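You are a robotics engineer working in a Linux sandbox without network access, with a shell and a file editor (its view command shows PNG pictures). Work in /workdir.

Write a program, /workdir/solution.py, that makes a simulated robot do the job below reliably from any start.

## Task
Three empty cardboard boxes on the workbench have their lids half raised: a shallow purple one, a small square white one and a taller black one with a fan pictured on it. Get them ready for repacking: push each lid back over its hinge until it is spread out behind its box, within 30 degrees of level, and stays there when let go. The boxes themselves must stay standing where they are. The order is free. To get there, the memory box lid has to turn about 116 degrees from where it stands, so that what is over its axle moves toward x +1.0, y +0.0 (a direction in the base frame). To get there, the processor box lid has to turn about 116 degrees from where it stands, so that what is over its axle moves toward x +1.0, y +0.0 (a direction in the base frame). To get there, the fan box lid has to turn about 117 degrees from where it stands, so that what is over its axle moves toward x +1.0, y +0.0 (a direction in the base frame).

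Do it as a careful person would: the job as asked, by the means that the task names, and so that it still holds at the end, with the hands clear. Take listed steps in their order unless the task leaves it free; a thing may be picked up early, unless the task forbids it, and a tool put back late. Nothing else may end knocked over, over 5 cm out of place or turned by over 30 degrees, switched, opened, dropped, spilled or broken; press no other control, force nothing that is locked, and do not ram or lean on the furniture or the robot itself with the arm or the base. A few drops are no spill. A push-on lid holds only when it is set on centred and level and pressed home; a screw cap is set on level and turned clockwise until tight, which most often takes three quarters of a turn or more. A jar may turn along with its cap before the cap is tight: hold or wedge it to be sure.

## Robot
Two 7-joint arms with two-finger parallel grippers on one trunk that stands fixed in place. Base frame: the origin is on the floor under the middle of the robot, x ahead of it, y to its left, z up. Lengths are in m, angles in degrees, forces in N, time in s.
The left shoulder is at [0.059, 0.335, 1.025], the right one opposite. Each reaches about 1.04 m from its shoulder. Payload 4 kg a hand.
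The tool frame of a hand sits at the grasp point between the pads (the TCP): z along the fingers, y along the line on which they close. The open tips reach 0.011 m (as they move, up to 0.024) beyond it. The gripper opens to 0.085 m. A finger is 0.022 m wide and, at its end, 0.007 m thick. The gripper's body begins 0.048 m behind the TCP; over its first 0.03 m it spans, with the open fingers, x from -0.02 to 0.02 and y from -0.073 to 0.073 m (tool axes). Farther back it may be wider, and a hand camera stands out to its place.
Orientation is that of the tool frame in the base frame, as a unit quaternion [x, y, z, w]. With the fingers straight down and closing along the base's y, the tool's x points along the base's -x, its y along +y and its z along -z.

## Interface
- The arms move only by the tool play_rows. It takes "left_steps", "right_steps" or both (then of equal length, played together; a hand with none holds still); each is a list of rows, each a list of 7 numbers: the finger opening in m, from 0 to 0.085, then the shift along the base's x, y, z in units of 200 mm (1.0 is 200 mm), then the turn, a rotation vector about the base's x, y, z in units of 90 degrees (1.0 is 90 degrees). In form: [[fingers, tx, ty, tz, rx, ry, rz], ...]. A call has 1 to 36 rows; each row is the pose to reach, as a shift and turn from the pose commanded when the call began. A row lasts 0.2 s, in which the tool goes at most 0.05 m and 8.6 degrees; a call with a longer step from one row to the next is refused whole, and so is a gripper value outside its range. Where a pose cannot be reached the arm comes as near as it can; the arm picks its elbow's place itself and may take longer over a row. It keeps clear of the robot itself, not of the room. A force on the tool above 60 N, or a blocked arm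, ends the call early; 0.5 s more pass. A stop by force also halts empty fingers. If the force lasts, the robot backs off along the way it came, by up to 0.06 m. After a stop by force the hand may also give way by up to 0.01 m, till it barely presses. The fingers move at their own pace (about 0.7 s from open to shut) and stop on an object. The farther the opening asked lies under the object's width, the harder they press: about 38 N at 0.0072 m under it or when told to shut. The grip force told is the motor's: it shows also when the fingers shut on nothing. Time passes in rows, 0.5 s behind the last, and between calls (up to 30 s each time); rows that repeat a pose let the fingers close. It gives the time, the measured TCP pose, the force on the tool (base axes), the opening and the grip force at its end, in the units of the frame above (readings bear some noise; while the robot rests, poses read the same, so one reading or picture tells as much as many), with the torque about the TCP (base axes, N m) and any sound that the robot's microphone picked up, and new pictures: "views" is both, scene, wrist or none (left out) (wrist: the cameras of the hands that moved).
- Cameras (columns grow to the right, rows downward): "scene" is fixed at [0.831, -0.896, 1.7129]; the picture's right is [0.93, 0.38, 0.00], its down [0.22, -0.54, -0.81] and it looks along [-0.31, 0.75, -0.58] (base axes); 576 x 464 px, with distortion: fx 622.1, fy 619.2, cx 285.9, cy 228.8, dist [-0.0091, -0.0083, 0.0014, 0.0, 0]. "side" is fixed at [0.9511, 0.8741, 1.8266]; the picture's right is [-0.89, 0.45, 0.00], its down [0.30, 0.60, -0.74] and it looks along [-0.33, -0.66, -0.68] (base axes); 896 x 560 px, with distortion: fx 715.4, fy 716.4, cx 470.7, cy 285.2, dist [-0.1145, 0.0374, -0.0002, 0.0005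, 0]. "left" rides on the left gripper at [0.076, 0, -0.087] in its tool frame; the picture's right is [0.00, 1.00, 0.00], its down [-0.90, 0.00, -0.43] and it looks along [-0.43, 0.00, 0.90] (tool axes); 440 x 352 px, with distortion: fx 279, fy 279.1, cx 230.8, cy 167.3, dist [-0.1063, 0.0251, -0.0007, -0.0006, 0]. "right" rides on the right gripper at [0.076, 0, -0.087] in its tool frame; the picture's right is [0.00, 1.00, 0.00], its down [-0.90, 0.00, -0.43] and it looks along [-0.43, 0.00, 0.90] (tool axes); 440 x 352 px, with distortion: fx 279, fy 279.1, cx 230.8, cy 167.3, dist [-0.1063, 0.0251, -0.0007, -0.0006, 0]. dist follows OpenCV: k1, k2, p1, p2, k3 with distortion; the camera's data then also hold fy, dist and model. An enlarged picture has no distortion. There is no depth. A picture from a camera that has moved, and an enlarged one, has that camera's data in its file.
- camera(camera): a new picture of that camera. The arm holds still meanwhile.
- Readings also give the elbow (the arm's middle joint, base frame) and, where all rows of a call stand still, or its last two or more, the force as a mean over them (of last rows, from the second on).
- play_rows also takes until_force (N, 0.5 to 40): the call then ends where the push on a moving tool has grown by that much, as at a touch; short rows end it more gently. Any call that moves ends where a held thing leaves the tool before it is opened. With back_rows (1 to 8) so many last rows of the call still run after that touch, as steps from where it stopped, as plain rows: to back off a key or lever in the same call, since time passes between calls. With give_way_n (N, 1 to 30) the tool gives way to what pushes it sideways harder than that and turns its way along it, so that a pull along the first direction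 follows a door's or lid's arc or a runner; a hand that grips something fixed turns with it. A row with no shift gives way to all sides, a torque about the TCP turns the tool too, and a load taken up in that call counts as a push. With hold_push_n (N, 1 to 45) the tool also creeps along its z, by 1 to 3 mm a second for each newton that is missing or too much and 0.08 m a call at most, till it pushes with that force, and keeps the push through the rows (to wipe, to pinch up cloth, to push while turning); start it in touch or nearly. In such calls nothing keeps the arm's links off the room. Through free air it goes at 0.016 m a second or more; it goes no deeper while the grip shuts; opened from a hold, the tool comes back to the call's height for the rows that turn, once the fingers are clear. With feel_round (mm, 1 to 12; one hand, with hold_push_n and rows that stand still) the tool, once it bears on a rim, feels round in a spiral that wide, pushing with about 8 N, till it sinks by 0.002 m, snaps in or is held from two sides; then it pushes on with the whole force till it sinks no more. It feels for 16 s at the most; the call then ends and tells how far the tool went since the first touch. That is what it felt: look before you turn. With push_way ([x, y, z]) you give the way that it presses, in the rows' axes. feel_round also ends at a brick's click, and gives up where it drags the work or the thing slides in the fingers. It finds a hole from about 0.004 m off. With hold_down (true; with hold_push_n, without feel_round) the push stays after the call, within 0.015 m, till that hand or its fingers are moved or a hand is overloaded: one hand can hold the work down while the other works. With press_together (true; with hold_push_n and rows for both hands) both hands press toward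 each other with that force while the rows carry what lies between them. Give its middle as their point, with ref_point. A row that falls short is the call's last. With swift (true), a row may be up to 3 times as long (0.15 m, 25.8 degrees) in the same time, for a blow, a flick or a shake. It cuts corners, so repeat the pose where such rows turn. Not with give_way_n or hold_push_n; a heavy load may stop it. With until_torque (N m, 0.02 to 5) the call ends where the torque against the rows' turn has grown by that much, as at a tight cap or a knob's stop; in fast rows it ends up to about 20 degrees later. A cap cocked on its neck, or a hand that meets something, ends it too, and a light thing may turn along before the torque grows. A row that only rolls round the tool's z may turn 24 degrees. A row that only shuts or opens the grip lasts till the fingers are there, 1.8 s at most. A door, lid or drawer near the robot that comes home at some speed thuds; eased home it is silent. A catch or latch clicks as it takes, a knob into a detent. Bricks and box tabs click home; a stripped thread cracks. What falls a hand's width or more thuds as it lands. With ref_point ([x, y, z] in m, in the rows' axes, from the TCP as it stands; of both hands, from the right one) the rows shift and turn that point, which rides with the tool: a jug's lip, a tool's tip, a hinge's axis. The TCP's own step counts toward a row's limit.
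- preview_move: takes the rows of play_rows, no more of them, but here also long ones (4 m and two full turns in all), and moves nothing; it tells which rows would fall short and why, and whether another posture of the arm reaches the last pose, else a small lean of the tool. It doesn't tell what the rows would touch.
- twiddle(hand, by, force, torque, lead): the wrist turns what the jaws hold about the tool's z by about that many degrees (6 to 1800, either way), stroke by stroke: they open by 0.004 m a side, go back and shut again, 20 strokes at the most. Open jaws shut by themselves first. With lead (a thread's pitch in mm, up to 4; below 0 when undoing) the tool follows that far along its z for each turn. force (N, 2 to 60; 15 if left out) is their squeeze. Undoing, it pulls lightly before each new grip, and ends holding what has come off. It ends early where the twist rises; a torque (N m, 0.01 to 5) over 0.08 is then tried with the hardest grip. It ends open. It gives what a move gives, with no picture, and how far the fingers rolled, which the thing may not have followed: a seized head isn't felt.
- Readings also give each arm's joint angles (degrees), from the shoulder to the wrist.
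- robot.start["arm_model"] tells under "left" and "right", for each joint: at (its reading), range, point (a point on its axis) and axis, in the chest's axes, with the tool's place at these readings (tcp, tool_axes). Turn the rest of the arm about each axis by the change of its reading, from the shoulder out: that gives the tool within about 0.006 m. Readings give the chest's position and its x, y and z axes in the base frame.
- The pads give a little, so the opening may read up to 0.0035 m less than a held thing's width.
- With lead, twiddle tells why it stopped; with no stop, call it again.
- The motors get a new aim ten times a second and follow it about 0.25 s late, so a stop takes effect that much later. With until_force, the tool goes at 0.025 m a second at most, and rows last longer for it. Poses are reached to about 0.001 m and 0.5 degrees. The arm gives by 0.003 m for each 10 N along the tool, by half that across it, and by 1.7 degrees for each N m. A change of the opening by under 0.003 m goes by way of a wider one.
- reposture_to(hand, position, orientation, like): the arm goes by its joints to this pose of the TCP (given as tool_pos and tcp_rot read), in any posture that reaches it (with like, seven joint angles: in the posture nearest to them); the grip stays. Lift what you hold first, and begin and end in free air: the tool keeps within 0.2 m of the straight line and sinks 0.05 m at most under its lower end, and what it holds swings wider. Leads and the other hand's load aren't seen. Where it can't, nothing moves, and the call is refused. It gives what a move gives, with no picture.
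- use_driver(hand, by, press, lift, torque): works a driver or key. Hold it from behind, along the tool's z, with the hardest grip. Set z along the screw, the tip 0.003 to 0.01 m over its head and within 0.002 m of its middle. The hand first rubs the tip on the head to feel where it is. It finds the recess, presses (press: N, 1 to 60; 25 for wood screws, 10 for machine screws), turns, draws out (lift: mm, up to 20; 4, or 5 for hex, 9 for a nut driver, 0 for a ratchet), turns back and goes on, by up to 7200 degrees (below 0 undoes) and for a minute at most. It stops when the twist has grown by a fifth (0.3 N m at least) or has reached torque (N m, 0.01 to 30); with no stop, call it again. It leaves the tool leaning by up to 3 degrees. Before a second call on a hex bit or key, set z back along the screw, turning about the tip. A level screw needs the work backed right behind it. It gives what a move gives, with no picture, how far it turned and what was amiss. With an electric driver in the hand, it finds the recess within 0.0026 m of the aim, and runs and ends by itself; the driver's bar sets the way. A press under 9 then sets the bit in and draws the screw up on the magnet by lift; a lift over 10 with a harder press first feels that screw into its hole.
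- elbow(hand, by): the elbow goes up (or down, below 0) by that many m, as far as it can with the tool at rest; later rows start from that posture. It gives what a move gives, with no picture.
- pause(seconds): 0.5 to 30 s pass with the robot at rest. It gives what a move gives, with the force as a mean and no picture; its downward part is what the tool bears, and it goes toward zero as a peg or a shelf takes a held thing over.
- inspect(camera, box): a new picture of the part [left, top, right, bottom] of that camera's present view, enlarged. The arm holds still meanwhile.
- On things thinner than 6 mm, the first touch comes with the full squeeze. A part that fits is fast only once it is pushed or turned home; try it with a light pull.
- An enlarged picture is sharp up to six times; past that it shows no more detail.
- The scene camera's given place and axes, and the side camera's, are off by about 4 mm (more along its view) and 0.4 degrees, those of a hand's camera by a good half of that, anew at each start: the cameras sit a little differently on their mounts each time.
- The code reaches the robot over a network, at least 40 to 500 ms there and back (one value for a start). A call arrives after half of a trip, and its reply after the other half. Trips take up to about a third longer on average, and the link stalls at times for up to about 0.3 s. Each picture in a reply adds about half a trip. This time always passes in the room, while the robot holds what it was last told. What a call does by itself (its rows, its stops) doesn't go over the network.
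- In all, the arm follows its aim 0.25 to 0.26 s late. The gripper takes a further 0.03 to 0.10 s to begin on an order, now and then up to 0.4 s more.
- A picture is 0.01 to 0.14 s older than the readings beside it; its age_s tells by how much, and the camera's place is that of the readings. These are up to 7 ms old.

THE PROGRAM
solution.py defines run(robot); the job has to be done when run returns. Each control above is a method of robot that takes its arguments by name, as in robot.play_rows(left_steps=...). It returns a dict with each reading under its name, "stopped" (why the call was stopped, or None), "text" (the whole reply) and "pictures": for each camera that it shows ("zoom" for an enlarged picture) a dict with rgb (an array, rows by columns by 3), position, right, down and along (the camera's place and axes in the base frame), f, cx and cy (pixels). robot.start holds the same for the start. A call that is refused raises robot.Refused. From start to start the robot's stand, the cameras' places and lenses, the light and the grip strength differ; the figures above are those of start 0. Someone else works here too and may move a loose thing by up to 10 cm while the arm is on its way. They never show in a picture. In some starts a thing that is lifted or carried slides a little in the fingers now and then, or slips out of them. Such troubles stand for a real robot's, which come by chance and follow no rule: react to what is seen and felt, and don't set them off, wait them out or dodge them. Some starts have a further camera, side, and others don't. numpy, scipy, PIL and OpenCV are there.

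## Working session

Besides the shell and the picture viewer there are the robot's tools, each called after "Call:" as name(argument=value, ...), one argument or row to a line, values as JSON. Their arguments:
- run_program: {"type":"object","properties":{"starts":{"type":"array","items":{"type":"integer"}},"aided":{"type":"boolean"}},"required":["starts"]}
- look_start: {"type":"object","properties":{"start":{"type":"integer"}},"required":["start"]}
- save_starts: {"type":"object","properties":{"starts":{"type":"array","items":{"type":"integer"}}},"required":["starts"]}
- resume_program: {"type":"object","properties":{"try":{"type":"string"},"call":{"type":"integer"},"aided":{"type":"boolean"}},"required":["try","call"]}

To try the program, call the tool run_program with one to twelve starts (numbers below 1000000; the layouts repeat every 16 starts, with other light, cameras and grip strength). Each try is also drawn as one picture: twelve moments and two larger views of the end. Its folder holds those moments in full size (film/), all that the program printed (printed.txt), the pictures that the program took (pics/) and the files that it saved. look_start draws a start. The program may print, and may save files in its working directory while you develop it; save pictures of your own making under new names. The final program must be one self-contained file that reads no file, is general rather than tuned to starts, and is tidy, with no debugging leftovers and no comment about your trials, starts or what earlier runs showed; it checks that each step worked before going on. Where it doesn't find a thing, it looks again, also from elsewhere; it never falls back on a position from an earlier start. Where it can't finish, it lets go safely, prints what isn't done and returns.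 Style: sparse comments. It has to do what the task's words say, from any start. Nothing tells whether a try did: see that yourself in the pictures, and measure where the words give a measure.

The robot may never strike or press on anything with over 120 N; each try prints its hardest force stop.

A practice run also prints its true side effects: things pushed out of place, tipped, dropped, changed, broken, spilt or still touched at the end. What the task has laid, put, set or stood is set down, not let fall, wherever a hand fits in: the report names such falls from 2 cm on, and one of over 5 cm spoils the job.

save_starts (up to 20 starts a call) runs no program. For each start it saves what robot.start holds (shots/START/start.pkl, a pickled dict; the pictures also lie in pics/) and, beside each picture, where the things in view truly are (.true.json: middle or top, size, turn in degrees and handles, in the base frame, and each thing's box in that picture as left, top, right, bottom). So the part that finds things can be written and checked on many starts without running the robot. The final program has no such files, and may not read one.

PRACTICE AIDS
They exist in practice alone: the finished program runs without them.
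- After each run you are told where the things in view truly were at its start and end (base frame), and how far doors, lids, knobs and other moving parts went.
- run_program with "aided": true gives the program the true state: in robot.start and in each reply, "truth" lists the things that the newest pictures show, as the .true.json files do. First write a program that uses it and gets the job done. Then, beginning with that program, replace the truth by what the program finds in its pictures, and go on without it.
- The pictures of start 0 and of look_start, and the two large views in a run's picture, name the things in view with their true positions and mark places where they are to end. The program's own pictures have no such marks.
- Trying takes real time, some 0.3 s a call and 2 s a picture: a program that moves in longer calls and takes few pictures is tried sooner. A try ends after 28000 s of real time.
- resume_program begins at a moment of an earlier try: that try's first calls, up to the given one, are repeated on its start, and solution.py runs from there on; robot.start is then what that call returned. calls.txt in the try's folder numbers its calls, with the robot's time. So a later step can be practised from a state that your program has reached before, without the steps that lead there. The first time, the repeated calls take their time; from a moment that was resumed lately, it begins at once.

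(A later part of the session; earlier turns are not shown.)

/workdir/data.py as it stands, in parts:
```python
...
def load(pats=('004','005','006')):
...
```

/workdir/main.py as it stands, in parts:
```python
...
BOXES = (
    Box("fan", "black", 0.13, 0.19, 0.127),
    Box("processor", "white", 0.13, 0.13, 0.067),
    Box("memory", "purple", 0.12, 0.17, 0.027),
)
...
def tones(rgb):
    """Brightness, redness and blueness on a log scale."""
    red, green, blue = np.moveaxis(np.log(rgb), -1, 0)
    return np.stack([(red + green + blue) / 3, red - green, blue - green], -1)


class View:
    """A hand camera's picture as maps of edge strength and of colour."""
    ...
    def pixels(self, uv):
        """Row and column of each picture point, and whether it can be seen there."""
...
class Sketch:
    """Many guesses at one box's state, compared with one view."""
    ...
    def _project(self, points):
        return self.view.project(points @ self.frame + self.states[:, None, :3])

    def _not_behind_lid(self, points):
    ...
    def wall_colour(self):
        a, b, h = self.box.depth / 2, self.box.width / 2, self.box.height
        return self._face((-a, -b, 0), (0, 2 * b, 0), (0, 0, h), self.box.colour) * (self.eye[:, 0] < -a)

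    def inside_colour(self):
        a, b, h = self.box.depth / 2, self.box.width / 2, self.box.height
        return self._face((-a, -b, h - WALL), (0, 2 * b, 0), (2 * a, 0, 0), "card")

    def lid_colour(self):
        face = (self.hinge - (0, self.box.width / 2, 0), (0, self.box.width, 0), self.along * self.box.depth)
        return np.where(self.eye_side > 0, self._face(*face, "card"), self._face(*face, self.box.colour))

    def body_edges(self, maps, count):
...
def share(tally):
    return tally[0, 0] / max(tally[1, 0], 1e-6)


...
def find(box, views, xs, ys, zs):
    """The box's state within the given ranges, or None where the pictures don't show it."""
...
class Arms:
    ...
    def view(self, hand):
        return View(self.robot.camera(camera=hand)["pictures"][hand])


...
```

```bash
cd /workdir && tail -32 solution.py; ls runs runs/008_start17 runs/008_start17/pics; cat runs/008_start17/printed.txt; cat runs/008_start17/calls.txt | cut -c1-150; cat data.py show.py ev.py
```

```text
        print(f"The robot refused a call: {refusal}")
    for box in BOXES:
        if box not in job.done:
            print(f"Not done: the {box.name} box's lid was not seen spread out.")


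def run(robot):
    job = Job(robot); A=job.arms
    rng=np.random.default_rng(int(robot.start['pictures']['scene']['position'][0]*1e4))
    A.shut_fingers(); job.survey(); old=dict(job.states)
    for box in BOXES:
        st=old[box]; hand="left" if st[Y]>-0.05 else "right"; pl=Plan(box,st,hand)
        A.move(hand,[pl.viewpoint(),pl.ready()]); A.move(hand,[pl.entry()],0.015)
        top=rng.uniform(78,100)
        A.move(hand,[pl.at_lid(a) for a in np.linspace(54,top,12)]); A.move(hand,[pl.at_lid(top,0.03),pl.ready()])
        # drag the box by a finger inside it
        sg={'fan':-1,'processor':1,'memory':rng.choice([-1,1])}[box.name]
        q=pointing(10,pl.heading); z=st[Z]+max(box.height-0.03,0.012)+TIP_REACH
        p=np.array([st[X]-rng.uniform(0.0,0.03),st[Y]+sg*(box.width/2-0.035),z])
        up=np.array([0,0,0.1])
        A.move(hand,[(p+up,q),(p,q)],0.02)
        d=np.array([0,sg*(0.03+{'fan':0.07,'processor':0.08,'memory':0.03}[box.name]),0])
        A.move(hand,[(p+d,q)],0.005)
        A.move(hand,[(p+d*0.85,q),(p+d*0.85+up+[-0.02,0,0.04],q)],0.015)
        A.to_lookout(hand)
    real=job.survey; first=[True]
    def survey():
        if first: first.pop(); return
        real()
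    job.survey=survey
    job.run()
    print('done',[b.name for b in job.done])
runs:
003_start0
004_start1
004_start2
004_start3
004_start4
004_start6
004_start8
005_start15
006_start10
006_start11
006_start12
006_start13
006_start15
006_start5
006_start7
006_start9
007_start10
007_start3
008_start16
008_start17

runs/008_start17:
calls.txt
film
film.png
pics
printed.txt
solution.py

runs/008_start17/pics:
000_left.json
000_left.png
000_right.json
000_right.png
000_scene.json
000_scene.png
000_side.json
000_side.png
005_left.json
005_left.png
006_right.json
006_right.png
010_left.json
010_left.png
011_right.json
011_right.png
051_right.json
051_right.png
055_left.json
055_left.png
060_left.json
060_left.png
062_left.json
062_left.png
069_left.json
069_left.png
073_left.json
073_left.png
074_right.json
074_right.png
078_left.json
078_left.png
079_right.json
079_right.png
083_left.json
083_left.png
084_right.json
084_right.png
086_right.json
086_right.png
089_right.json
089_right.png
095_right.json
095_right.png
098_left.json
098_left.png
099_right.json
099_right.png
103_left.json
103_left.png
104_right.json
104_right.png
107_left.json
107_left.png
108_right.json
108_right.png
112_left.json
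112_left.png
113_right.json
113_right.png
117_left.json
117_left.png
118_right.json
118_right.png
121_left.json
121_left.png
122_right.json
122_right.png
DBG lookout left [-45.3, 28.5, -114.7, 82.6, 41.4, 100.4, 120.5]
DBG lookout right [-45.3, 28.4, -114.5, 82.6, 41.3, 100.4, 120.5]
DBG survey fan [ 0.607 -0.251  0.779 -0.152 53.276]
DBG survey processor None
DBG survey memory [ 0.609  0.028  0.775  0.362 55.361]
DBG lookout left [-56.2, 35.3, -109.9, 70.1, 46.6, 106.4, 145.3]
DBG lookout right [-56.6, 35.4, -110.3, 70.5, 46.6, 105.9, 145.1]
DBG survey fan [ 0.607 -0.251  0.779 -0.152 53.276]
DBG survey processor [ 0.565  0.297  0.786  0.802 54.192]
DBG survey memory [ 0.609  0.028  0.775  0.362 55.361]
DBG lookout right [-45.4, 28.4, -115.1, 82.9, 41.7, 100.4, 119.8]
DBG lookout left [-45.6, 28.4, -115.3, 83.0, 41.7, 100.3, 119.9]
DBG lookout left [-45.2, 28.6, -114.9, 82.8, 41.7, 100.5, 120.0]
DBG look fan None [-34.3, 29.6, -94.2, 89.3, 52.0, 85.7, 107.5]
DBG lookout right [-45.1, 28.9, -115.2, 82.8, 41.9, 100.6, 119.7]
DBG look processor None [-45.7, 28.6, -100.5, 104.3, 52.5, 78.1, 97.9]
DBG lookout left [-46.4, 27.9, -114.7, 82.9, 40.8, 99.7, 121.0]
DBG look memory [  0.603  -0.013   0.779   4.182 102.965] [2.0, 37.4, -73.4, 90.8, 60.7, 76.2, 95.2]
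DBG look memory [  0.603  -0.013   0.779   3.843 105.096] [12.0, 48.3, -63.8, 84.3, 69.0, 73.7, 89.3]
DBG push True None [13.8, 68.4, -57.0, 50.6, 73.8, 69.3, 116.0]
DBG look memory [  0.602  -0.013   0.779   3.987 168.29 ] [13.8, 40.2, -68.5, 83.1, 61.5, 81.2, 89.7]
DBG lookout left [-45.3, 28.5, -115.0, 82.8, 41.6, 100.5, 119.8]
DBG survey fan [ 0.592 -0.331  0.779 11.137 85.178]
DBG survey processor None
DBG survey memory [  0.603  -0.013   0.779   3.541 170.002]
DBG lookout left [-56.2, 35.2, -109.8, 70.1, 46.5, 106.3, 145.4]
DBG lookout right [-56.3, 35.4, -110.3, 70.4, 46.8, 106.2, 145.0]
DBG survey fan [ 0.592 -0.331  0.779 11.137 85.178]
DBG survey processor None
DBG survey memory [  0.603  -0.013   0.779   3.541 170.002]
DBG lookout left [-32.3, 24.7, -100.4, 84.7, 46.5, 88.6, 116.5]
DBG lookout right [-32.4, 24.4, -99.9, 84.5, 45.9, 88.4, 117.3]
DBG survey fan [ 0.592 -0.331  0.779 11.137 85.178]
DBG survey processor None
DBG survey memory [  0.603  -0.013   0.779   3.541 170.002]
DBG look fan [ 0.594 -0.33   0.779 10.353 85.496] [-42.2, 25.9, -94.0, 91.7, 48.8, 83.5, 104.6]
DBG look fan [ 0.595 -0.331  0.779 11.204 84.477] [-46.9, 34.1, -88.5, 98.2, 57.5, 74.1, 107.4]
DBG push True None [-19.1, 56.3, -67.3, 67.0, 72.1, 74.4, 115.3]
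DBG look fan [  0.594  -0.331   0.779  10.609 169.996] [-43.0, 25.7, -94.6, 92.0, 49.0, 83.4, 105.2]
DBG lookout right [-45.6, 28.6, -115.4, 83.0, 41.7, 100.3, 119.8]
DBG lookout left [-45.4, 28.6, -114.9, 82.7, 41.5, 100.4, 120.1]
DBG survey fan [  0.592  -0.332   0.779  10.725 169.392]
DBG survey processor None
DBG survey memory [  0.603  -0.012   0.779   3.305 169.762]
DBG lookout left [-56.4, 35.5, -110.5, 70.4, 46.9, 106.3, 145.2]
DBG lookout right [-56.5, 35.4, -110.3, 70.5, 46.8, 106.0, 145.0]
DBG survey fan [  0.592  -0.332   0.779  10.725 169.392]
DBG survey processor None
DBG survey memory [  0.603  -0.012   0.779   3.305 169.762]
DBG lookout left [-32.4, 24.2, -99.8, 84.5, 46.0, 88.4, 117.1]
DBG lookout right [-32.1, 24.6, -99.9, 84.5, 46.1, 88.7, 117.0]
DBG survey fan [  0.592  -0.332   0.779  10.725 169.392]
DBG survey processor None
DBG survey memory [  0.603  -0.012   0.779   3.305 169.762]
DBG lookout left [-45.7, 28.8, -115.5, 83.0, 41.7, 100.4, 120.0]
DBG lookout right [-45.3, 28.6, -115.0, 82.7, 41.7, 100.6, 119.9]
DBG survey fan [  0.592  -0.331   0.779  10.592 169.63 ]
DBG survey processor None
DBG survey memory [  0.603  -0.012   0.779   3.1   170.   ]
DBG lookout left [-56.4, 35.4, -110.3, 70.4, 46.8, 106.1, 145.3]
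DBG lookout right [-56.6, 35.5, -110.7, 70.6, 46.9, 106.1, 144.9]
DBG survey fan [  0.592  -0.331   0.779  10.592 169.63 ]
DBG survey processor None
DBG survey memory [  0.603  -0.012   0.779   3.1   170.   ]
DBG lookout left [-32.3, 24.2, -99.4, 84.2, 45.5, 88.4, 117.4]
DBG lookout right [-32.3, 24.7, -100.1, 84.3, 46.1, 88.7, 116.9]
DBG survey fan [  0.592  -0.331   0.779  10.592 169.63 ]
DBG survey processor None
DBG survey memory [  0.603  -0.012   0.779   3.1   170.   ]
done ['fan', 'memory']
1 1.8 s play_rows
2 7.6 s reposture_to
3 12.2 s reposture_to
4 12.3 s camera
5 12.5 s camera
6 29.2 s reposture_to
7 31.2 s reposture_to
8 31.2 s camera
9 31.5 s camera
10 38.4 s play_rows
11 40.1 s play_rows
12 43.1 s play_rows
13 44.5 s play_rows
14 47.2 s play_rows
15 52.0 s play_rows
16 54.9 s play_rows
17 56.3 s play_rows
18 58.0 s reposture_to
19 60.4 s play_rows
20 62.0 s play_rows
21 64.9 s play_rows
22 66.1 s play_rows
23 68.6 s play_rows
24 73.8 s play_rows
25 76.8 s play_rows
26 78.5 s play_rows
27 80.3 s reposture_to
28 83.2 s play_rows
29 84.9 s play_rows
30 88.0 s play_rows
31 89.4 s play_rows
32 91.7 s play_rows
33 94.7 s play_rows
34 97.5 s play_rows
35 99.2 s play_rows
36 103.3 s reposture_to
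37 104.3 s play_rows
38 105.7 s play_rows
39 105.7 s camera
40 109.3 s reposture_to
41 110.9 s play_rows
42 111.0 s camera
43 114.1 s play_rows
44 115.6 s reposture_to
45 117.8 s play_rows
46 117.8 s camera
47 121.1 s play_rows
48 121.2 s camera
49 126.7 s play_rows
50 135.6 s play_rows
51 137.4 s play_rows
52 139.4 s play_rows
53 139.5 s camera
54 143.2 s play_rows
55 146.7 s reposture_to
56 146.8 s camera
57 147.0 s camera
58 158.8 s reposture_to
59 160.9 s reposture_to
60 161.0 s camera
61 161.3 s camera
62 167.4 s reposture_to
63 169.6 s reposture_to
64 169.6 s camera
65 169.8 s camera
66 175.3 s play_rows
67 175.4 s camera
68 178.6 s play_rows
69 178.7 s camera
70 184.1 s play_rows
71 193.6 s play_rows
72 195.1 s play_rows
73 197.1 s play_rows
74 197.1 s camera
75 200.8 s reposture_to
76 202.2 s reposture_to
77 202.3 s camera
78 202.5 s camera
79 211.4 s reposture_to
80 213.6 s reposture_to
81 213.7 s camera
82 213.9 s camera
83 220.0 s reposture_to
84 222.2 s reposture_to
85 222.2 s camera
86 222.5 s camera
87 227.9 s reposture_to
88 229.3 s reposture_to
89 229.4 s camera
90 229.7 s camera
91 245.2 s reposture_to
92 247.3 s reposture_to
93 247.3 s camera
94 247.6 s camera
95 253.9 s reposture_to
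96 256.1 s reposture_to
97 256.2 s camera
98 256.4 s camera
import pickle,glob,numpy as np
def load(pats=('004','005','006')):
    out=[]
    for pat in pats:
        for f in sorted(glob.glob(f'/workdir/runs/{pat}_*/log.pkl')):
            for e in pickle.load(open(f,'rb')):
                e['run']=f.split('/')[-2]; e['pictures']={c:p for c,p in e['pictures'].items() if c in('left','right')}
                T={}
                for n,D,H in (('fan',.13,.127),('processor',.13,.067),('memory',.12,.027)):
                    l=e['truth'][n+' box lid']; yaw=np.arctan2(-l['axis'][0],l['axis'][1]); p=l['pivot']
                    T[n]=np.array([p[0]-D/2*np.cos(yaw),p[1]-D/2*np.sin(yaw),p[2]-H,np.degrees(yaw),l['now']])
                e['T']=T; out.append(e)
    return out
import sys
from data import *
from vision import *
def draw(p,b,s,col):
    v=View(p); k=Sketch(b,np.array([s]),v); a,w,h=b.depth/2,b.width/2,b.height
    rim=k.hinge+k.along[0]*b.depth
    im=p['im']
    for loop in ([(-a,-w,h),(-a,w,h),(a,w,h),(a,-w,h),(-a,-w,h),(-a,-w,0),(-a,w,0),(-a,w,h)],[(a,-w,h),rim-[0,w,0],rim+[0,w,0],(a,w,h)]):
        cv2.polylines(im,[(k._project(np.array([loop],float))[0]*2+.5).round().astype(np.int32)],False,col,1)
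if __name__=='__main__':
    E=load(); R=pickle.load(open('ev.pkl','rb')); cols=[]
    for key in sys.argv[1:]:
        run,tag=key.split(':')
        e=[e for e in E if e['run']==run and e['tag']==tag][0]
        for p in e['pictures'].values():
            p['im']=cv2.resize(p['rgb'],None,fx=2,fy=2)
            for r in R:
                if r[0]==run and r[1]==tag:
                    b=[b for b in BOXES if b.name==r[2]][0]; draw(p,b,r[4],(255,0,0))
            v=View(p); c=v.colours
            cols.append(np.vstack([p['im'][:560],np.hstack([(np.dstack([c['card'],c['white'],c['purple']])*255*v.free[...,None]).astype(np.uint8)[:280],np.dstack([(v.sharp.max(0)*255).astype(np.uint8)]*3)[:280]])]))
    cv2.imwrite('z.png',np.hstack(cols)[...,::-1])
import sys,time,os
os.environ['OMP_NUM_THREADS']='1';os.environ['OPENBLAS_NUM_THREADS']='1'
from data import *
from vision import *
from multiprocessing import Pool
np.set_printoptions(precision=2,suppress=True,linewidth=200)
E=load()
def job(i):
    e=E[i]; views=[View(p) for p in e['pictures'].values()]; out=[]
    rng=np.random.default_rng(i)
    for b in BOXES:
        wide=e['tag'] in('survey','end')
        if not wide and not e['tag'].startswith(b.name): continue
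        t=e['T'][b.name]; t0=time.process_time()
        if wide: s,sc=fit(b,views,np.arange(.36,.86,.015)+rng.uniform(0,.015),np.arange(-.6,.6,.015)+rng.uniform(0,.015),np.arange(.69,.87,.025)+rng.uniform(0,.025))
        else:
            o=rng.uniform(-.07,.07,2); g=np.arange(-.13,.131,.01)
            s,sc=fit(b,views,t[0]+o[0]+g,t[1]+o[1]+g,[.78+rng.normal()*.003])
        out.append((e['run'],e['tag'],b.name,t,s,sc,quality(b,s,views),time.process_time()-t0))
        if wide and i%2==0:
            ys=np.arange(-.6,.6,.015); ys=ys[np.abs(ys-t[1])>.1]
            s,sc=fit(b,views,np.arange(.36,.86,.015),ys,np.arange(.70,.87,.04))
            if abs(s[1]-t[1])>.04: out.append((e['run'],'neg',b.name,t,s,sc,quality(b,s,views),0))
        if not wide and i%2==0:
            an=rng.uniform(0,6.28); g=np.arange(-.03,.031,.01); o=.1*np.array([np.cos(an),np.sin(an)])
            s,sc=fit(b,views,t[0]+o[0]+g,t[1]+o[1]+g,[.78])
            if np.linalg.norm(s[:2]-t[:2])>.02: out.append((e['run'],'negc',b.name,t,s,sc,quality(b,s,views),0))
    return out
if __name__=='__main__':
    R=sum(Pool(2).map(job,range(0,len(E),int(sys.argv[1])),1),[])
    pickle.dump(R,open('ev.pkl','wb'))
    G={};N=[]
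    for run,tag,n,t,s,sc,q,dt in R:
        d=(s-t)*[1000,1000,1000,1,1]
        bad=np.abs(d[:3]).max()>12 or abs(d[3])>3 or abs(d[4])>8
        if tag.startswith('neg'): N.append((q[0],tag,n,d.round(0),round(sc),q))
        elif bad: print('BAD',run,tag,n,t[4],d.round(0),round(sc),q)
        else: G.setdefault(tag.split()[-1],[]).append(np.r_[d,np.where((t[4]<5)&np.isin(np.arange(7),[1,3,6]),999,q),sc,dt])
    for k,v in G.items():
        v=np.array(v); print(k,len(v),'mean',v[:,:5].mean(0),'max',np.abs(v[:,:5]).max(0),'minq',v[:,5:-1].min(0),'t',v[:,-1].mean().round(1))
    for x in sorted(N,key=lambda x:-x[0])[:12]: print(*x[1:])
```

```bash
cd /workdir && cat runs/008_start17/pics/005_left.json; python3 -c "
import cv2,numpy as np
P='runs/008_start17/pics/'
a=[cv2.imread(P+n+'.png') for n in ['005_left','010_left','051_right','055_left','073_left','078_left']]
cv2.imwrite('z.png',np.vstack([np.hstack(a[:3]),np.hstack(a[3:])]))
"
```

```text
{"position": [0.3037, 0.2095, 1.2629], "right": [0.0038, 1.0, -0.0002], "down": [0.751, -0.0028, 0.6603], "along": [0.6603, -0.0027, -0.751], "f": 279.0, "cx": 230.8, "cy": 167.3, "fy": 279.1, "dist": [-0.1063, 0.0251, -0.0007, -0.0006, 0], "model": "radial", "age_s": 0.028}
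```

View /workdir/z.png

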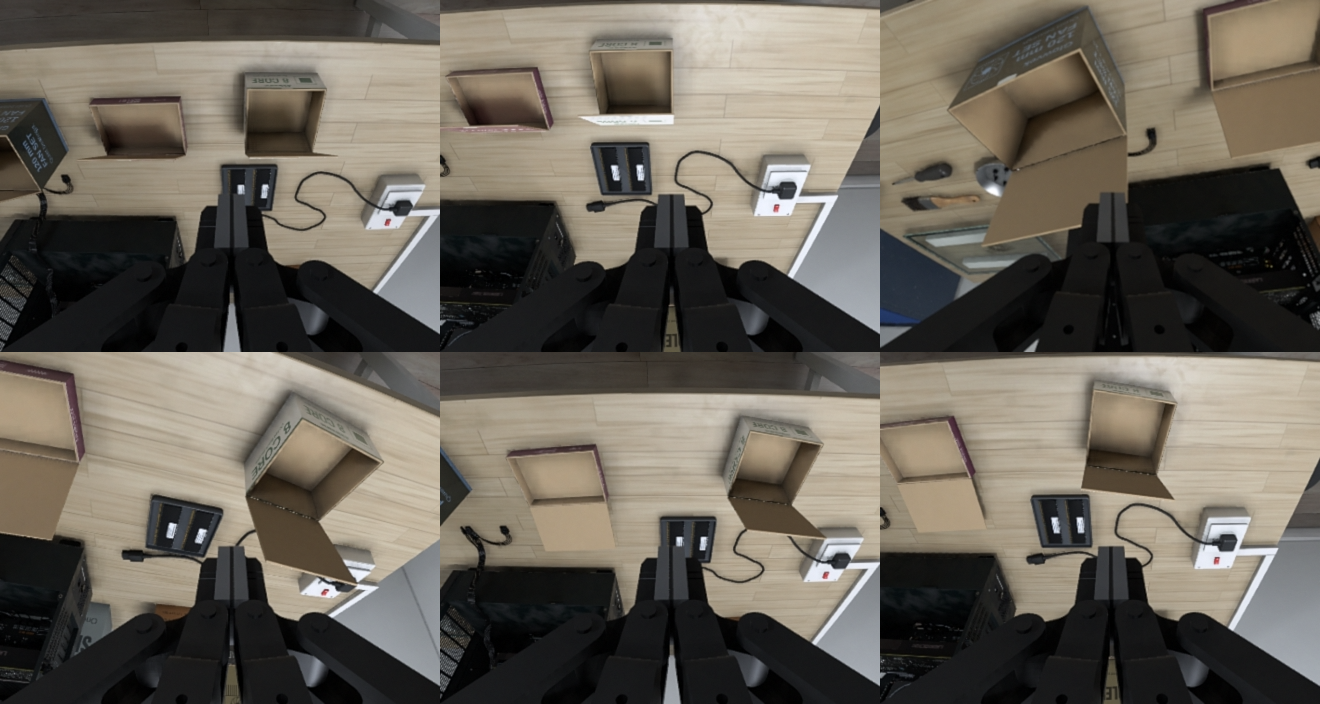

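```bash
cd /workdir && cat > diag.py <<'EOF'
import json,sys,glob
import main as M
from main import *
def pic(run,name):
    p=json.load(open(f'runs/{run}/pics/{name}.json')); p['rgb']=cv2.imread(f'runs/{run}/pics/{name}.png')[...,::-1]; return p
def qual(box,state,views):
    sk=[Sketch(box,state[None],v) for v in views]
    o=sum(s.body_edges(s.view.sharp,14) for s in sk)
    return dict(len=round(o[1,0]),edge=round(share(o),2),wall=round(share(sum(s.wall_colour() for s in sk)),2),inside=round(share(sum(s.inside_colour() for s in sk)),2),lid=round(share(sum(s.lid_colour() for s in sk)),2))
M.plausible=lambda *a:True
if __name__=='__main__':
  xs, ys = np.arange(0.36, 0.86, 0.015), np.arange(-0.6, 0.6, 0.015); ar=np.arange(-0.13, 0.135, 0.01)
  for run,names,b,c in [('008_start17',['005_left','006_right'],1,None),('008_start17',['010_left','011_right'],1,None),('008_start17',['051_right'],0,(.607,-.251)),('008_start17',['055_left'],1,(.565,.297)),('008_start17',['073_left','074_right'],1,None),('008_start17',['078_left','079_right'],1,None),('008_start17',['083_left','084_right'],1,None)]:
    views=[View(pic(run,n)) for n in names]
    s=find(BOXES[b],views,*((xs,ys) if c is None else (c[0]+ar,c[1]+ar)),[.779])
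    print(names,BOXES[b].name,s.round(3),qual(BOXES[b],s,views))
EOF
python3 diag.py; ls runs/008_start16/pics | grep png | tr '\n' ' '; grep -v lookout runs/008_start16/printed.txt
```

```text
['005_left', '006_right'] processor [ 0.565  0.298  0.779  1.513 55.019] {'len': 436, 'edge': np.float64(0.65), 'wall': np.float64(0.45), 'inside': np.float64(1.0), 'lid': np.float64(0.96)}
['010_left', '011_right'] processor [ 0.569  0.296  0.779  1.318 53.887] {'len': 416, 'edge': np.float64(0.66), 'wall': np.float64(0.61), 'inside': np.float64(0.96), 'lid': np.float64(1.0)}
['051_right'] fan [ 0.593 -0.331  0.779 10.778 85.308] {'len': 751, 'edge': np.float64(0.61), 'wall': np.float64(0.57), 'inside': np.float64(1.0), 'lid': np.float64(1.0)}
['055_left'] processor [ 0.556  0.387  0.779 -8.736 75.177] {'len': 564, 'edge': np.float64(0.57), 'wall': np.float64(0.58), 'inside': np.float64(1.0), 'lid': np.float64(1.0)}
['073_left', '074_right'] processor [ 0.555  0.387  0.779 -8.216 74.916] {'len': 429, 'edge': np.float64(0.58), 'wall': np.float64(0.26), 'inside': np.float64(1.0), 'lid': np.float64(1.0)}
['078_left', '079_right'] processor [ 0.556  0.386  0.779 -7.882 75.229] {'len': 370, 'edge': np.float64(0.61), 'wall': np.float64(0.48), 'inside': np.float64(1.0), 'lid': np.float64(1.0)}
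['083_left', '084_right'] processor [ 0.559  0.388  0.779 -8.405 73.189] {'len': 476, 'edge': np.float64(0.57), 'wall': np.float64(0.34), 'inside': np.float64(1.0), 'lid': np.float64(1.0)}
000_left.png 000_right.png 000_scene.png 000_side.png 006_left.png 007_right.png 048_right.png 052_left.png 055_left.png 062_left.png 067_left.png 070_left.png 076_left.png 080_left.png 081_right.png 085_left.png 086_right.png 088_right.png 091_right.png 097_right.png 100_left.png 101_right.png 106_left.png 107_right.png DBG survey fan [ 0.559 -0.202  0.78  -0.079 53.721]
DBG survey processor [ 0.514  0.344  0.796 -0.079 52.533]
DBG survey memory [ 0.56   0.077  0.78   0.675 57.203]
DBG look fan None [-37.9, 26.3, -101.7, 95.2, 48.7, 83.2, 106.8]
DBG look processor [  0.512   0.431   0.78  -14.988  70.774] [-57.8, 26.9, -112.0, 108.7, 49.8, 80.7, 93.4]
DBG look processor [  0.509   0.431   0.78  -14.416  72.535] [-65.9, 38.2, -98.7, 115.8, 63.6, 72.8, 92.1]
DBG push True None [-34.4, 56.4, -71.8, 90.4, 80.3, 71.9, 93.0]
DBG look processor [  0.512   0.43    0.78  -15.055 169.812] [-57.3, 29.1, -106.3, 109.3, 52.7, 81.7, 86.1]
DBG look memory [ 0.557  0.116  0.78  -0.943 80.799] [-9.6, 28.9, -79.4, 103.9, 55.3, 69.7, 93.1]
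DBG look memory [ 0.558  0.116  0.78  -1.515 80.382] [-12.9, 37.7, -72.8, 108.1, 66.4, 60.9, 93.9]
DBG push True None [-5.6, 60.1, -60.6, 79.0, 76.2, 59.8, 112.7]
DBG look memory [  0.557   0.115   0.78   -1.392 168.769] [-21.5, 26.6, -85.4, 107.9, 53.5, 66.4, 99.4]
DBG survey fan [ 0.554 -0.289  0.78   6.762 90.084]
DBG survey processor None
DBG survey memory [  0.557   0.116   0.78   -1.565 168.622]
DBG survey fan [ 0.554 -0.289  0.78   6.762 90.084]
DBG survey processor [  0.509   0.431   0.78  -14.737 168.749]
DBG survey memory [  0.557   0.116   0.78   -1.565 168.622]
DBG look fan [ 0.554 -0.288  0.78   7.065 91.085] [-49.5, 20.9, -101.7, 96.9, 43.9, 80.3, 106.6]
DBG look fan [ 0.554 -0.288  0.78   7.079 84.634] [-48.2, 29.0, -91.9, 103.7, 52.7, 70.7, 107.2]
DBG push True None [-20.1, 52.5, -67.5, 75.4, 69.7, 71.2, 113.9]
DBG look fan [  0.554  -0.289   0.78    7.211 168.   ] [-50.4, 21.4, -102.8, 97.2, 44.2, 80.2, 107.1]
DBG survey fan [  0.555  -0.289   0.78    6.889 168.833]
DBG survey processor None
DBG survey memory [  0.558   0.116   0.78   -1.265 168.484]
DBG survey fan [  0.555  -0.289   0.78    6.889 168.833]
DBG survey processor [  0.508   0.431   0.78  -14.937 168.   ]
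DBG survey memory [  0.558   0.116   0.78   -1.265 168.484]
done ['memory', 'processor', 'fan']
```

```bash
cd /workdir && cat > col2.py <<'EOF'
from diag import *
from data import load
import pickle
np.set_printoptions(precision=2,suppress=True,linewidth=200)
E=load()
T17={'fan':np.array([.593,-.331,.78,10.8,85]),'processor':np.array([.556,.387,.78,-8.3,75]),'memory':np.array([.603,-.013,.78,3.8,170])}
T16={'fan':np.array([.554,-.289,.78,7,89]),'processor':np.array([.51,.431,.78,-14.8,170]),'memory':np.array([.557,.116,.78,-1.4,170])}
def add(run,tag,names,T): E.append(dict(run=run,tag=tag,pictures={n.split('_')[1]:pic(run,n) for n in names},T=T))
add('008_start17','survey',['005_left','006_right'],{'fan':np.array([.61,-.25,.78,0,54]),'processor':np.array([.57,.3,.78,0,54]),'memory':np.array([.61,.03,.78,0,54])})
add('008_start17','survey',['010_left','011_right'],E[-1]['T'])
add('008_start17','fan look',['051_right'],T17); add('008_start17','processor look',['055_left'],T17)
for n in (['073_left','074_right'],['078_left','079_right'],['083_left','084_right']): add('008_start17','survey',n,T17)
add('008_start16','fan look',['048_right'],T16)
for n in (['080_left','081_right'],['085_left','086_right']): add('008_start16','survey',n,T16)
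pickle.dump(E,open('E.pkl','wb'))
S={}
for e in E:
    for cam,p in e['pictures'].items():
        rgb=np.asarray(p['rgb'],np.float32); v=View(p)
        row,col=np.indices(rgb.shape[:2]); side=np.abs(col-v.centre[0])/v.focal[0]; down=(row-v.centre[1])/v.focal[1]
        grey=rgb[(down>.34)&(down<.47)&(side<.125)].mean(0)
        t=tones(cv2.GaussianBlur(rgb,(0,0),1.2)+2)-tones(grey+2)
        br=v.free&(t[...,0]>=np.median(t[...,0][v.free])); bench=np.r_[np.median(t[...,0][br]),np.percentile((t[...,1]-t[...,2])[br],30),np.median((t[...,1]+t[...,2])[br])]
        for b in BOXES:
            k=Sketch(b,e['T'][b.name][None],v); a,w,h=b.depth/2,b.width/2,b.height
            if k.eye[0,0]>-a-.03: continue
            s,u=np.meshgrid(np.linspace(-.84,.84,12),np.linspace(.15,.85,6))
            r,c,ok=v.pixels(k._project(np.stack([s*0-a,s*w,u*h],-1).reshape(1,-1,3)))
            if ok.mean()<.7: continue
            q=t[r[ok],c[ok]]
            S.setdefault((b.name,e['run']),[]).append(np.r_[np.median(q[:,0]),np.median(q[:,1]-q[:,2]),np.median(q[:,1]+q[:,2]),bench,share(k.wall_colour())])
for k in sorted(S):
    v=np.array(S[k]); print(k[0][:4],k[1][4:].ljust(8),len(v),'min',v.min(0),'max',v.max(0))
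EOF
python3 col2.py
```

```text
fan start1   4 min [ 0.57  0.03 -0.08  1.5   0.25 -0.06  0.95] max [ 0.8   0.11 -0.06  1.56  0.29 -0.05  1.  ]
fan start2   4 min [ 0.69  0.03 -0.09  1.66  0.2  -0.08  0.88] max [ 0.9   0.1  -0.07  1.73  0.23 -0.07  0.99]
fan start3   4 min [ 0.65  0.05 -0.06  1.49  0.24 -0.03  0.97] max [ 0.76  0.07 -0.06  1.55  0.28 -0.03  0.99]
fan start4   4 min [ 0.59  0.05 -0.1   1.61  0.24 -0.08  0.97] max [ 0.85  0.11 -0.07  1.65  0.27 -0.08  0.99]
fan start6   4 min [ 0.76  0.03 -0.07  1.68  0.24 -0.09  0.88] max [ 0.99  0.04 -0.05  1.75  0.27 -0.08  0.98]
fan start8   4 min [ 0.69  0.05 -0.09  1.61  0.22 -0.08  0.94] max [ 0.88  0.1  -0.07  1.64  0.24 -0.07  0.99]
fan start15  7 min [ 0.69  0.05 -0.07  1.62  0.1  -0.07  0.99] max [ 0.9   0.1  -0.05  1.72  0.2  -0.05  1.  ]
fan start10  8 min [ 0.83  0.1  -0.08  1.75  0.18 -0.09  0.77] max [ 1.16  0.14 -0.05  1.86  0.27 -0.07  0.97]
fan start11  7 min [ 0.67  0.   -0.08  1.35  0.17 -0.08  0.97] max [ 1.    0.1  -0.06  1.75  0.23 -0.07  1.  ]
fan start12  8 min [ 0.6  -0.02 -0.08  1.45  0.12 -0.08  0.42] max [ 1.35  0.08  0.    1.83  0.27 -0.03  0.99]
fan start13  7 min [ 0.68  0.11 -0.08  1.53  0.23 -0.07  0.94] max [ 0.87  0.17 -0.06  1.64  0.27 -0.06  0.98]
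fan start15  7 min [ 0.79  0.06 -0.06  1.59  0.16 -0.07  1.  ] max [ 0.92  0.1  -0.04  1.7   0.2  -0.06  1.  ]
fan start5   7 min [ 0.73  0.06 -0.08  1.54  0.21 -0.09  0.98] max [ 0.9   0.1  -0.06  1.65  0.25 -0.08  1.  ]
fan start7   8 min [ 0.74 -0.03 -0.07  1.52  0.08 -0.09  0.15] max [ 1.47  0.08 -0.02  1.93  0.25 -0.04  1.  ]
fan start9   9 min [ 0.73  0.   -0.07  1.59  0.12 -0.07  0.31] max [ 1.4   0.15 -0.03  2.12  0.28 -0.04  0.97]
fan start16  3 min [ 0.94  0.   -0.07  1.73  0.15 -0.09  0.45] max [ 1.32  0.06 -0.04  2.    0.24 -0.06  0.96]
fan start17  6 min [ 0.95  0.03 -0.08  1.96  0.16 -0.08  0.55] max [ 1.3   0.14 -0.05  2.05  0.24 -0.06  0.9 ]
memo start1   9 min [ 0.76  0.15  0.45  1.5   0.11 -0.06  1.  ] max [ 1.11  0.32  0.79  1.94  0.29 -0.02  1.  ]
memo start2   9 min [ 0.84  0.09  0.28  1.68  0.01 -0.07  0.87] max [ 1.06  0.31  0.65  1.97  0.23 -0.03  1.  ]
memo start3   9 min [ 0.86  0.14  0.14  1.5   0.08 -0.03  0.62] max [ 1.14  0.33  0.58  1.94  0.28 -0.01  0.98]
memo start4   9 min [ 0.78  0.15  0.36  1.62  0.08 -0.08  0.93] max [ 1.14  0.34  0.71  1.98  0.27 -0.04  1.  ]
memo start6   9 min [ 0.73  0.11  0.19  1.67  0.04 -0.09  0.68] max [ 1.07  0.33  0.68  1.9   0.27 -0.02  1.  ]
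memo start8   9 min [ 0.96  0.07  0.26  1.62  0.05 -0.08  0.74] max [ 1.21  0.32  0.49  1.92  0.24 -0.03  0.89]
memo start15  10 min [ 0.92  0.13  0.14  1.69 -0.09 -0.08  0.67] max [ 1.15  0.28  0.4   1.85  0.2  -0.03  1.  ]
memo start10  13 min [ 0.9   0.13  0.13  1.69  0.06 -0.09  0.58] max [ 1.41  0.33  0.38  2.14  0.27 -0.03  0.91]
memo start11  16 min [ 0.78  0.17  0.15  1.3   0.11 -0.08  0.83] max [ 1.16  0.3   0.67  1.75  0.23 -0.03  1.  ]
memo start12  14 min [ 0.81  0.15  0.24  1.53  0.07 -0.08  0.66] max [ 1.38  0.32  0.5   2.04  0.27 -0.02  0.89]
memo start13  15 min [ 0.83  0.17  0.12  1.56  0.09 -0.07  0.59] max [ 1.21  0.33  0.5   1.94  0.27 -0.05  0.92]
memo start15  15 min [ 0.94  0.13  0.12  1.7  -0.15 -0.1   0.58] max [1.32 0.29 0.4  1.93 0.2  0.03 0.84]
memo start5   17 min [ 0.84  0.15  0.13  1.44  0.1  -0.08  0.73] max [ 1.22  0.32  0.65  1.86  0.25 -0.03  1.  ]
memo start7   14 min [ 0.82  0.13  0.1   1.57  0.08 -0.09  0.53] max [ 1.25  0.3   0.67  1.93  0.25 -0.04  1.  ]
memo start9   15 min [ 0.86  0.13  0.11  1.58  0.05 -0.07  0.6 ] max [ 1.21  0.34  0.58  2.12  0.28 -0.03  1.  ]
memo start16  3 min [ 0.97  0.28  0.05  1.73  0.14 -0.09  0.2 ] max [ 1.15  0.3   0.15  1.95  0.24 -0.06  0.73]
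memo start17  9 min [ 1.06  0.22  0.04  1.93  0.16 -0.08  0.19] max [ 1.38  0.35  0.24  2.14  0.24 -0.06  0.9 ]
proc start1   5 min [ 1.65 -0.07 -0.04  1.86  0.07 -0.04  0.96] max [ 1.68  0.04 -0.    1.94  0.18 -0.02  1.  ]
proc start2   5 min [ 1.54 -0.11 -0.06  1.86  0.01 -0.05  0.96] max [ 1.61  0.04 -0.02  1.95  0.14 -0.03  0.99]
proc start3   5 min [ 1.6  -0.01 -0.06  1.86  0.1  -0.03  0.92] max [ 1.63  0.1  -0.03  1.91  0.19 -0.02  0.97]
proc start4   5 min [ 1.6  -0.06 -0.06  1.91  0.06 -0.06  0.97] max [ 1.64  0.08 -0.01  1.98  0.19 -0.03  0.99]
proc start6   5 min [ 1.41 -0.07 -0.07  1.67  0.06 -0.06  0.92] max [ 1.56  0.07 -0.01  1.81  0.19 -0.03  0.96]
proc start8   5 min [ 1.55 -0.07 -0.06  1.81  0.05 -0.05  0.92] max [ 1.59  0.08 -0.03  1.87  0.18 -0.03  0.96]
proc start15  7 min [ 1.47 -0.05 -0.06  1.72 -0.26 -0.08  0.91] max [ 1.55  0.08 -0.03  1.87  0.02 -0.03  0.97]
proc start10  8 min [ 1.58 -0.08 -0.06  2.03  0.02 -0.05  0.89] max [ 1.74  0.11 -0.02  2.14  0.19 -0.03  1.  ]
proc start11  8 min [ 1.38  0.   -0.05  1.43  0.15 -0.06  0.89] max [ 1.59  0.11 -0.03  1.64  0.23 -0.05  0.99]
proc start12  8 min [ 1.54 -0.05 -0.04  1.91  0.07 -0.04  0.93] max [ 1.7   0.09 -0.01  2.04  0.19 -0.02  1.  ]
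proc start13  8 min [ 1.37 -0.02 -0.06  1.72  0.1  -0.07  0.87] max [ 1.54  0.11 -0.04  1.95  0.21 -0.06  0.97]
proc start15  9 min [ 1.5  -0.08 -0.06  1.7  -0.15 -0.09  0.89] max [ 1.71  0.08 -0.03  1.93  0.1   0.03  1.  ]
proc start5   8 min [ 1.49 -0.13 -0.05  1.62  0.03 -0.06  0.97] max [ 1.7   0.05 -0.01  1.86  0.19 -0.03  1.  ]
proc start7   8 min [ 1.51 -0.11 -0.06  1.7   0.03 -0.07  0.97] max [ 1.64  0.05 -0.02  1.89  0.19 -0.04  1.  ]
proc start9   8 min [ 1.51 -0.1  -0.05  1.71  0.04 -0.06  0.98] max [ 1.72  0.07 -0.03  2.    0.18 -0.04  1.  ]
proc start16  1 min [ 1.77  0.15 -0.08  1.87  0.17 -0.08  0.52] max [ 1.77  0.15 -0.08  1.87  0.17 -0.08  0.52]
proc start17  6 min [ 1.59  0.13 -0.09  1.93  0.18 -0.08  0.24] max [ 1.8   0.19 -0.07  2.14  0.24 -0.06  0.57]
```

```bash
cd /workdir && cat > col3.py <<'EOF'
from diag import *
import pickle
np.set_printoptions(precision=2,suppress=True,linewidth=200)
E=pickle.load(open('E.pkl','rb'))
S={}
for e in E:
    for cam,p in e['pictures'].items():
        rgb=np.asarray(p['rgb'],np.float32); v=View(p)
        row,col=np.indices(rgb.shape[:2]); side=np.abs(col-v.centre[0])/v.focal[0]; down=(row-v.centre[1])/v.focal[1]
        grey=rgb[(down>.34)&(down<.47)&(side<.125)].mean(0)
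        t=tones(cv2.GaussianBlur(rgb,(0,0),1.2)+2)-tones(grey+2); t=np.dstack([t[...,0],t[...,1]-t[...,2],t[...,1]+t[...,2]])
        br=v.free&(t[...,0]>=np.median(t[...,0][v.free])); bench=np.r_[np.median(t[...,0][br]),np.percentile(t[...,1][br],30),np.median(t[...,2][br])]
        for b in BOXES:
            k=Sketch(b,e['T'][b.name][None],v); a,w,h=b.depth/2,b.width/2,b.height
            s,u=np.meshgrid(np.linspace(-.84,.84,12),np.linspace(.15,.85,6))
            for face,P in (('wall',np.stack([s*0-a,s*w,u*h],-1)),('in',np.stack([(2*u-1)*a,s*w,0*s+h],-1))):
                if face=='wall' and k.eye[0,0]>-a-.03: continue
                P=P.reshape(1,-1,3); r,c,ok=v.pixels(k._project(P)); ok&=k._not_behind_lid(P)
                if ok.mean()<.7 : continue
                q=np.median(t[r[ok],c[ok]],0)
                S.setdefault((b.name,face),[]).append(np.r_[q,q-bench])
for k in sorted(S):
    v=np.array(S[k]); print(k,len(v)); print(np.percentile(v,[0,2,50,98,100],axis=0))
EOF
python3 col3.py
```

```text
('fan', 'in') 116
[[ 0.44 -0.28 -0.12 -1.15 -0.44 -0.05]
 [ 0.53 -0.26 -0.11 -1.01 -0.4  -0.05]
 [ 1.1   0.42 -0.09 -0.52  0.18 -0.02]
 [ 1.64  0.5  -0.05 -0.28  0.26  0.  ]
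 [ 1.87  0.54 -0.04 -0.25  0.28  0.03]]
('fan', 'wall') 101
[[ 0.57 -0.03 -0.1  -1.04 -0.23 -0.03]
 [ 0.59  0.   -0.09 -1.02 -0.23 -0.03]
 [ 0.84  0.08 -0.06 -0.77 -0.15  0.01]
 [ 1.38  0.16 -0.03 -0.55 -0.07  0.03]
 [ 1.47  0.17  0.   -0.46 -0.01  0.03]]
('memory', 'in') 241
[[ 0.9  -0.   -0.1  -0.98 -0.09 -0.08]
 [ 0.95  0.07 -0.1  -0.85 -0.02 -0.03]
 [ 1.2   0.34 -0.06 -0.55  0.17 -0.01]
 [ 1.93  0.44  0.93 -0.06  0.3   0.99]
 [ 1.99  0.45  1.08  0.01  0.47  1.15]]
('memory', 'wall') 195
[[ 0.73  0.07  0.04 -1.05  0.02  0.1 ]
 [ 0.79  0.13  0.11 -0.98  0.03  0.17]
 [ 1.03  0.23  0.32 -0.79  0.07  0.38]
 [ 1.33  0.33  0.68 -0.46  0.27  0.72]
 [ 1.41  0.35  0.79 -0.4   0.37  0.81]]
('processor', 'in') 111
[[ 0.67 -0.27 -0.13 -1.31 -0.15 -0.1 ]
 [ 0.69 -0.19 -0.11 -1.21 -0.12 -0.07]
 [ 1.06  0.37 -0.09 -0.74  0.23 -0.03]
 [ 1.86  0.48  0.1   0.07  0.39  0.16]
 [ 1.97  0.52  0.11  0.09  0.46  0.17]]
('processor', 'wall') 109
[[ 1.37 -0.13 -0.09 -0.53 -0.17 -0.08]
 [ 1.42 -0.1  -0.08 -0.46 -0.15 -0.03]
 [ 1.58  0.04 -0.04 -0.27 -0.1   0.01]
 [ 1.74  0.17 -0.01 -0.04  0.15  0.03]
 [ 1.8   0.19 -0.    0.05  0.21  0.04]]
```

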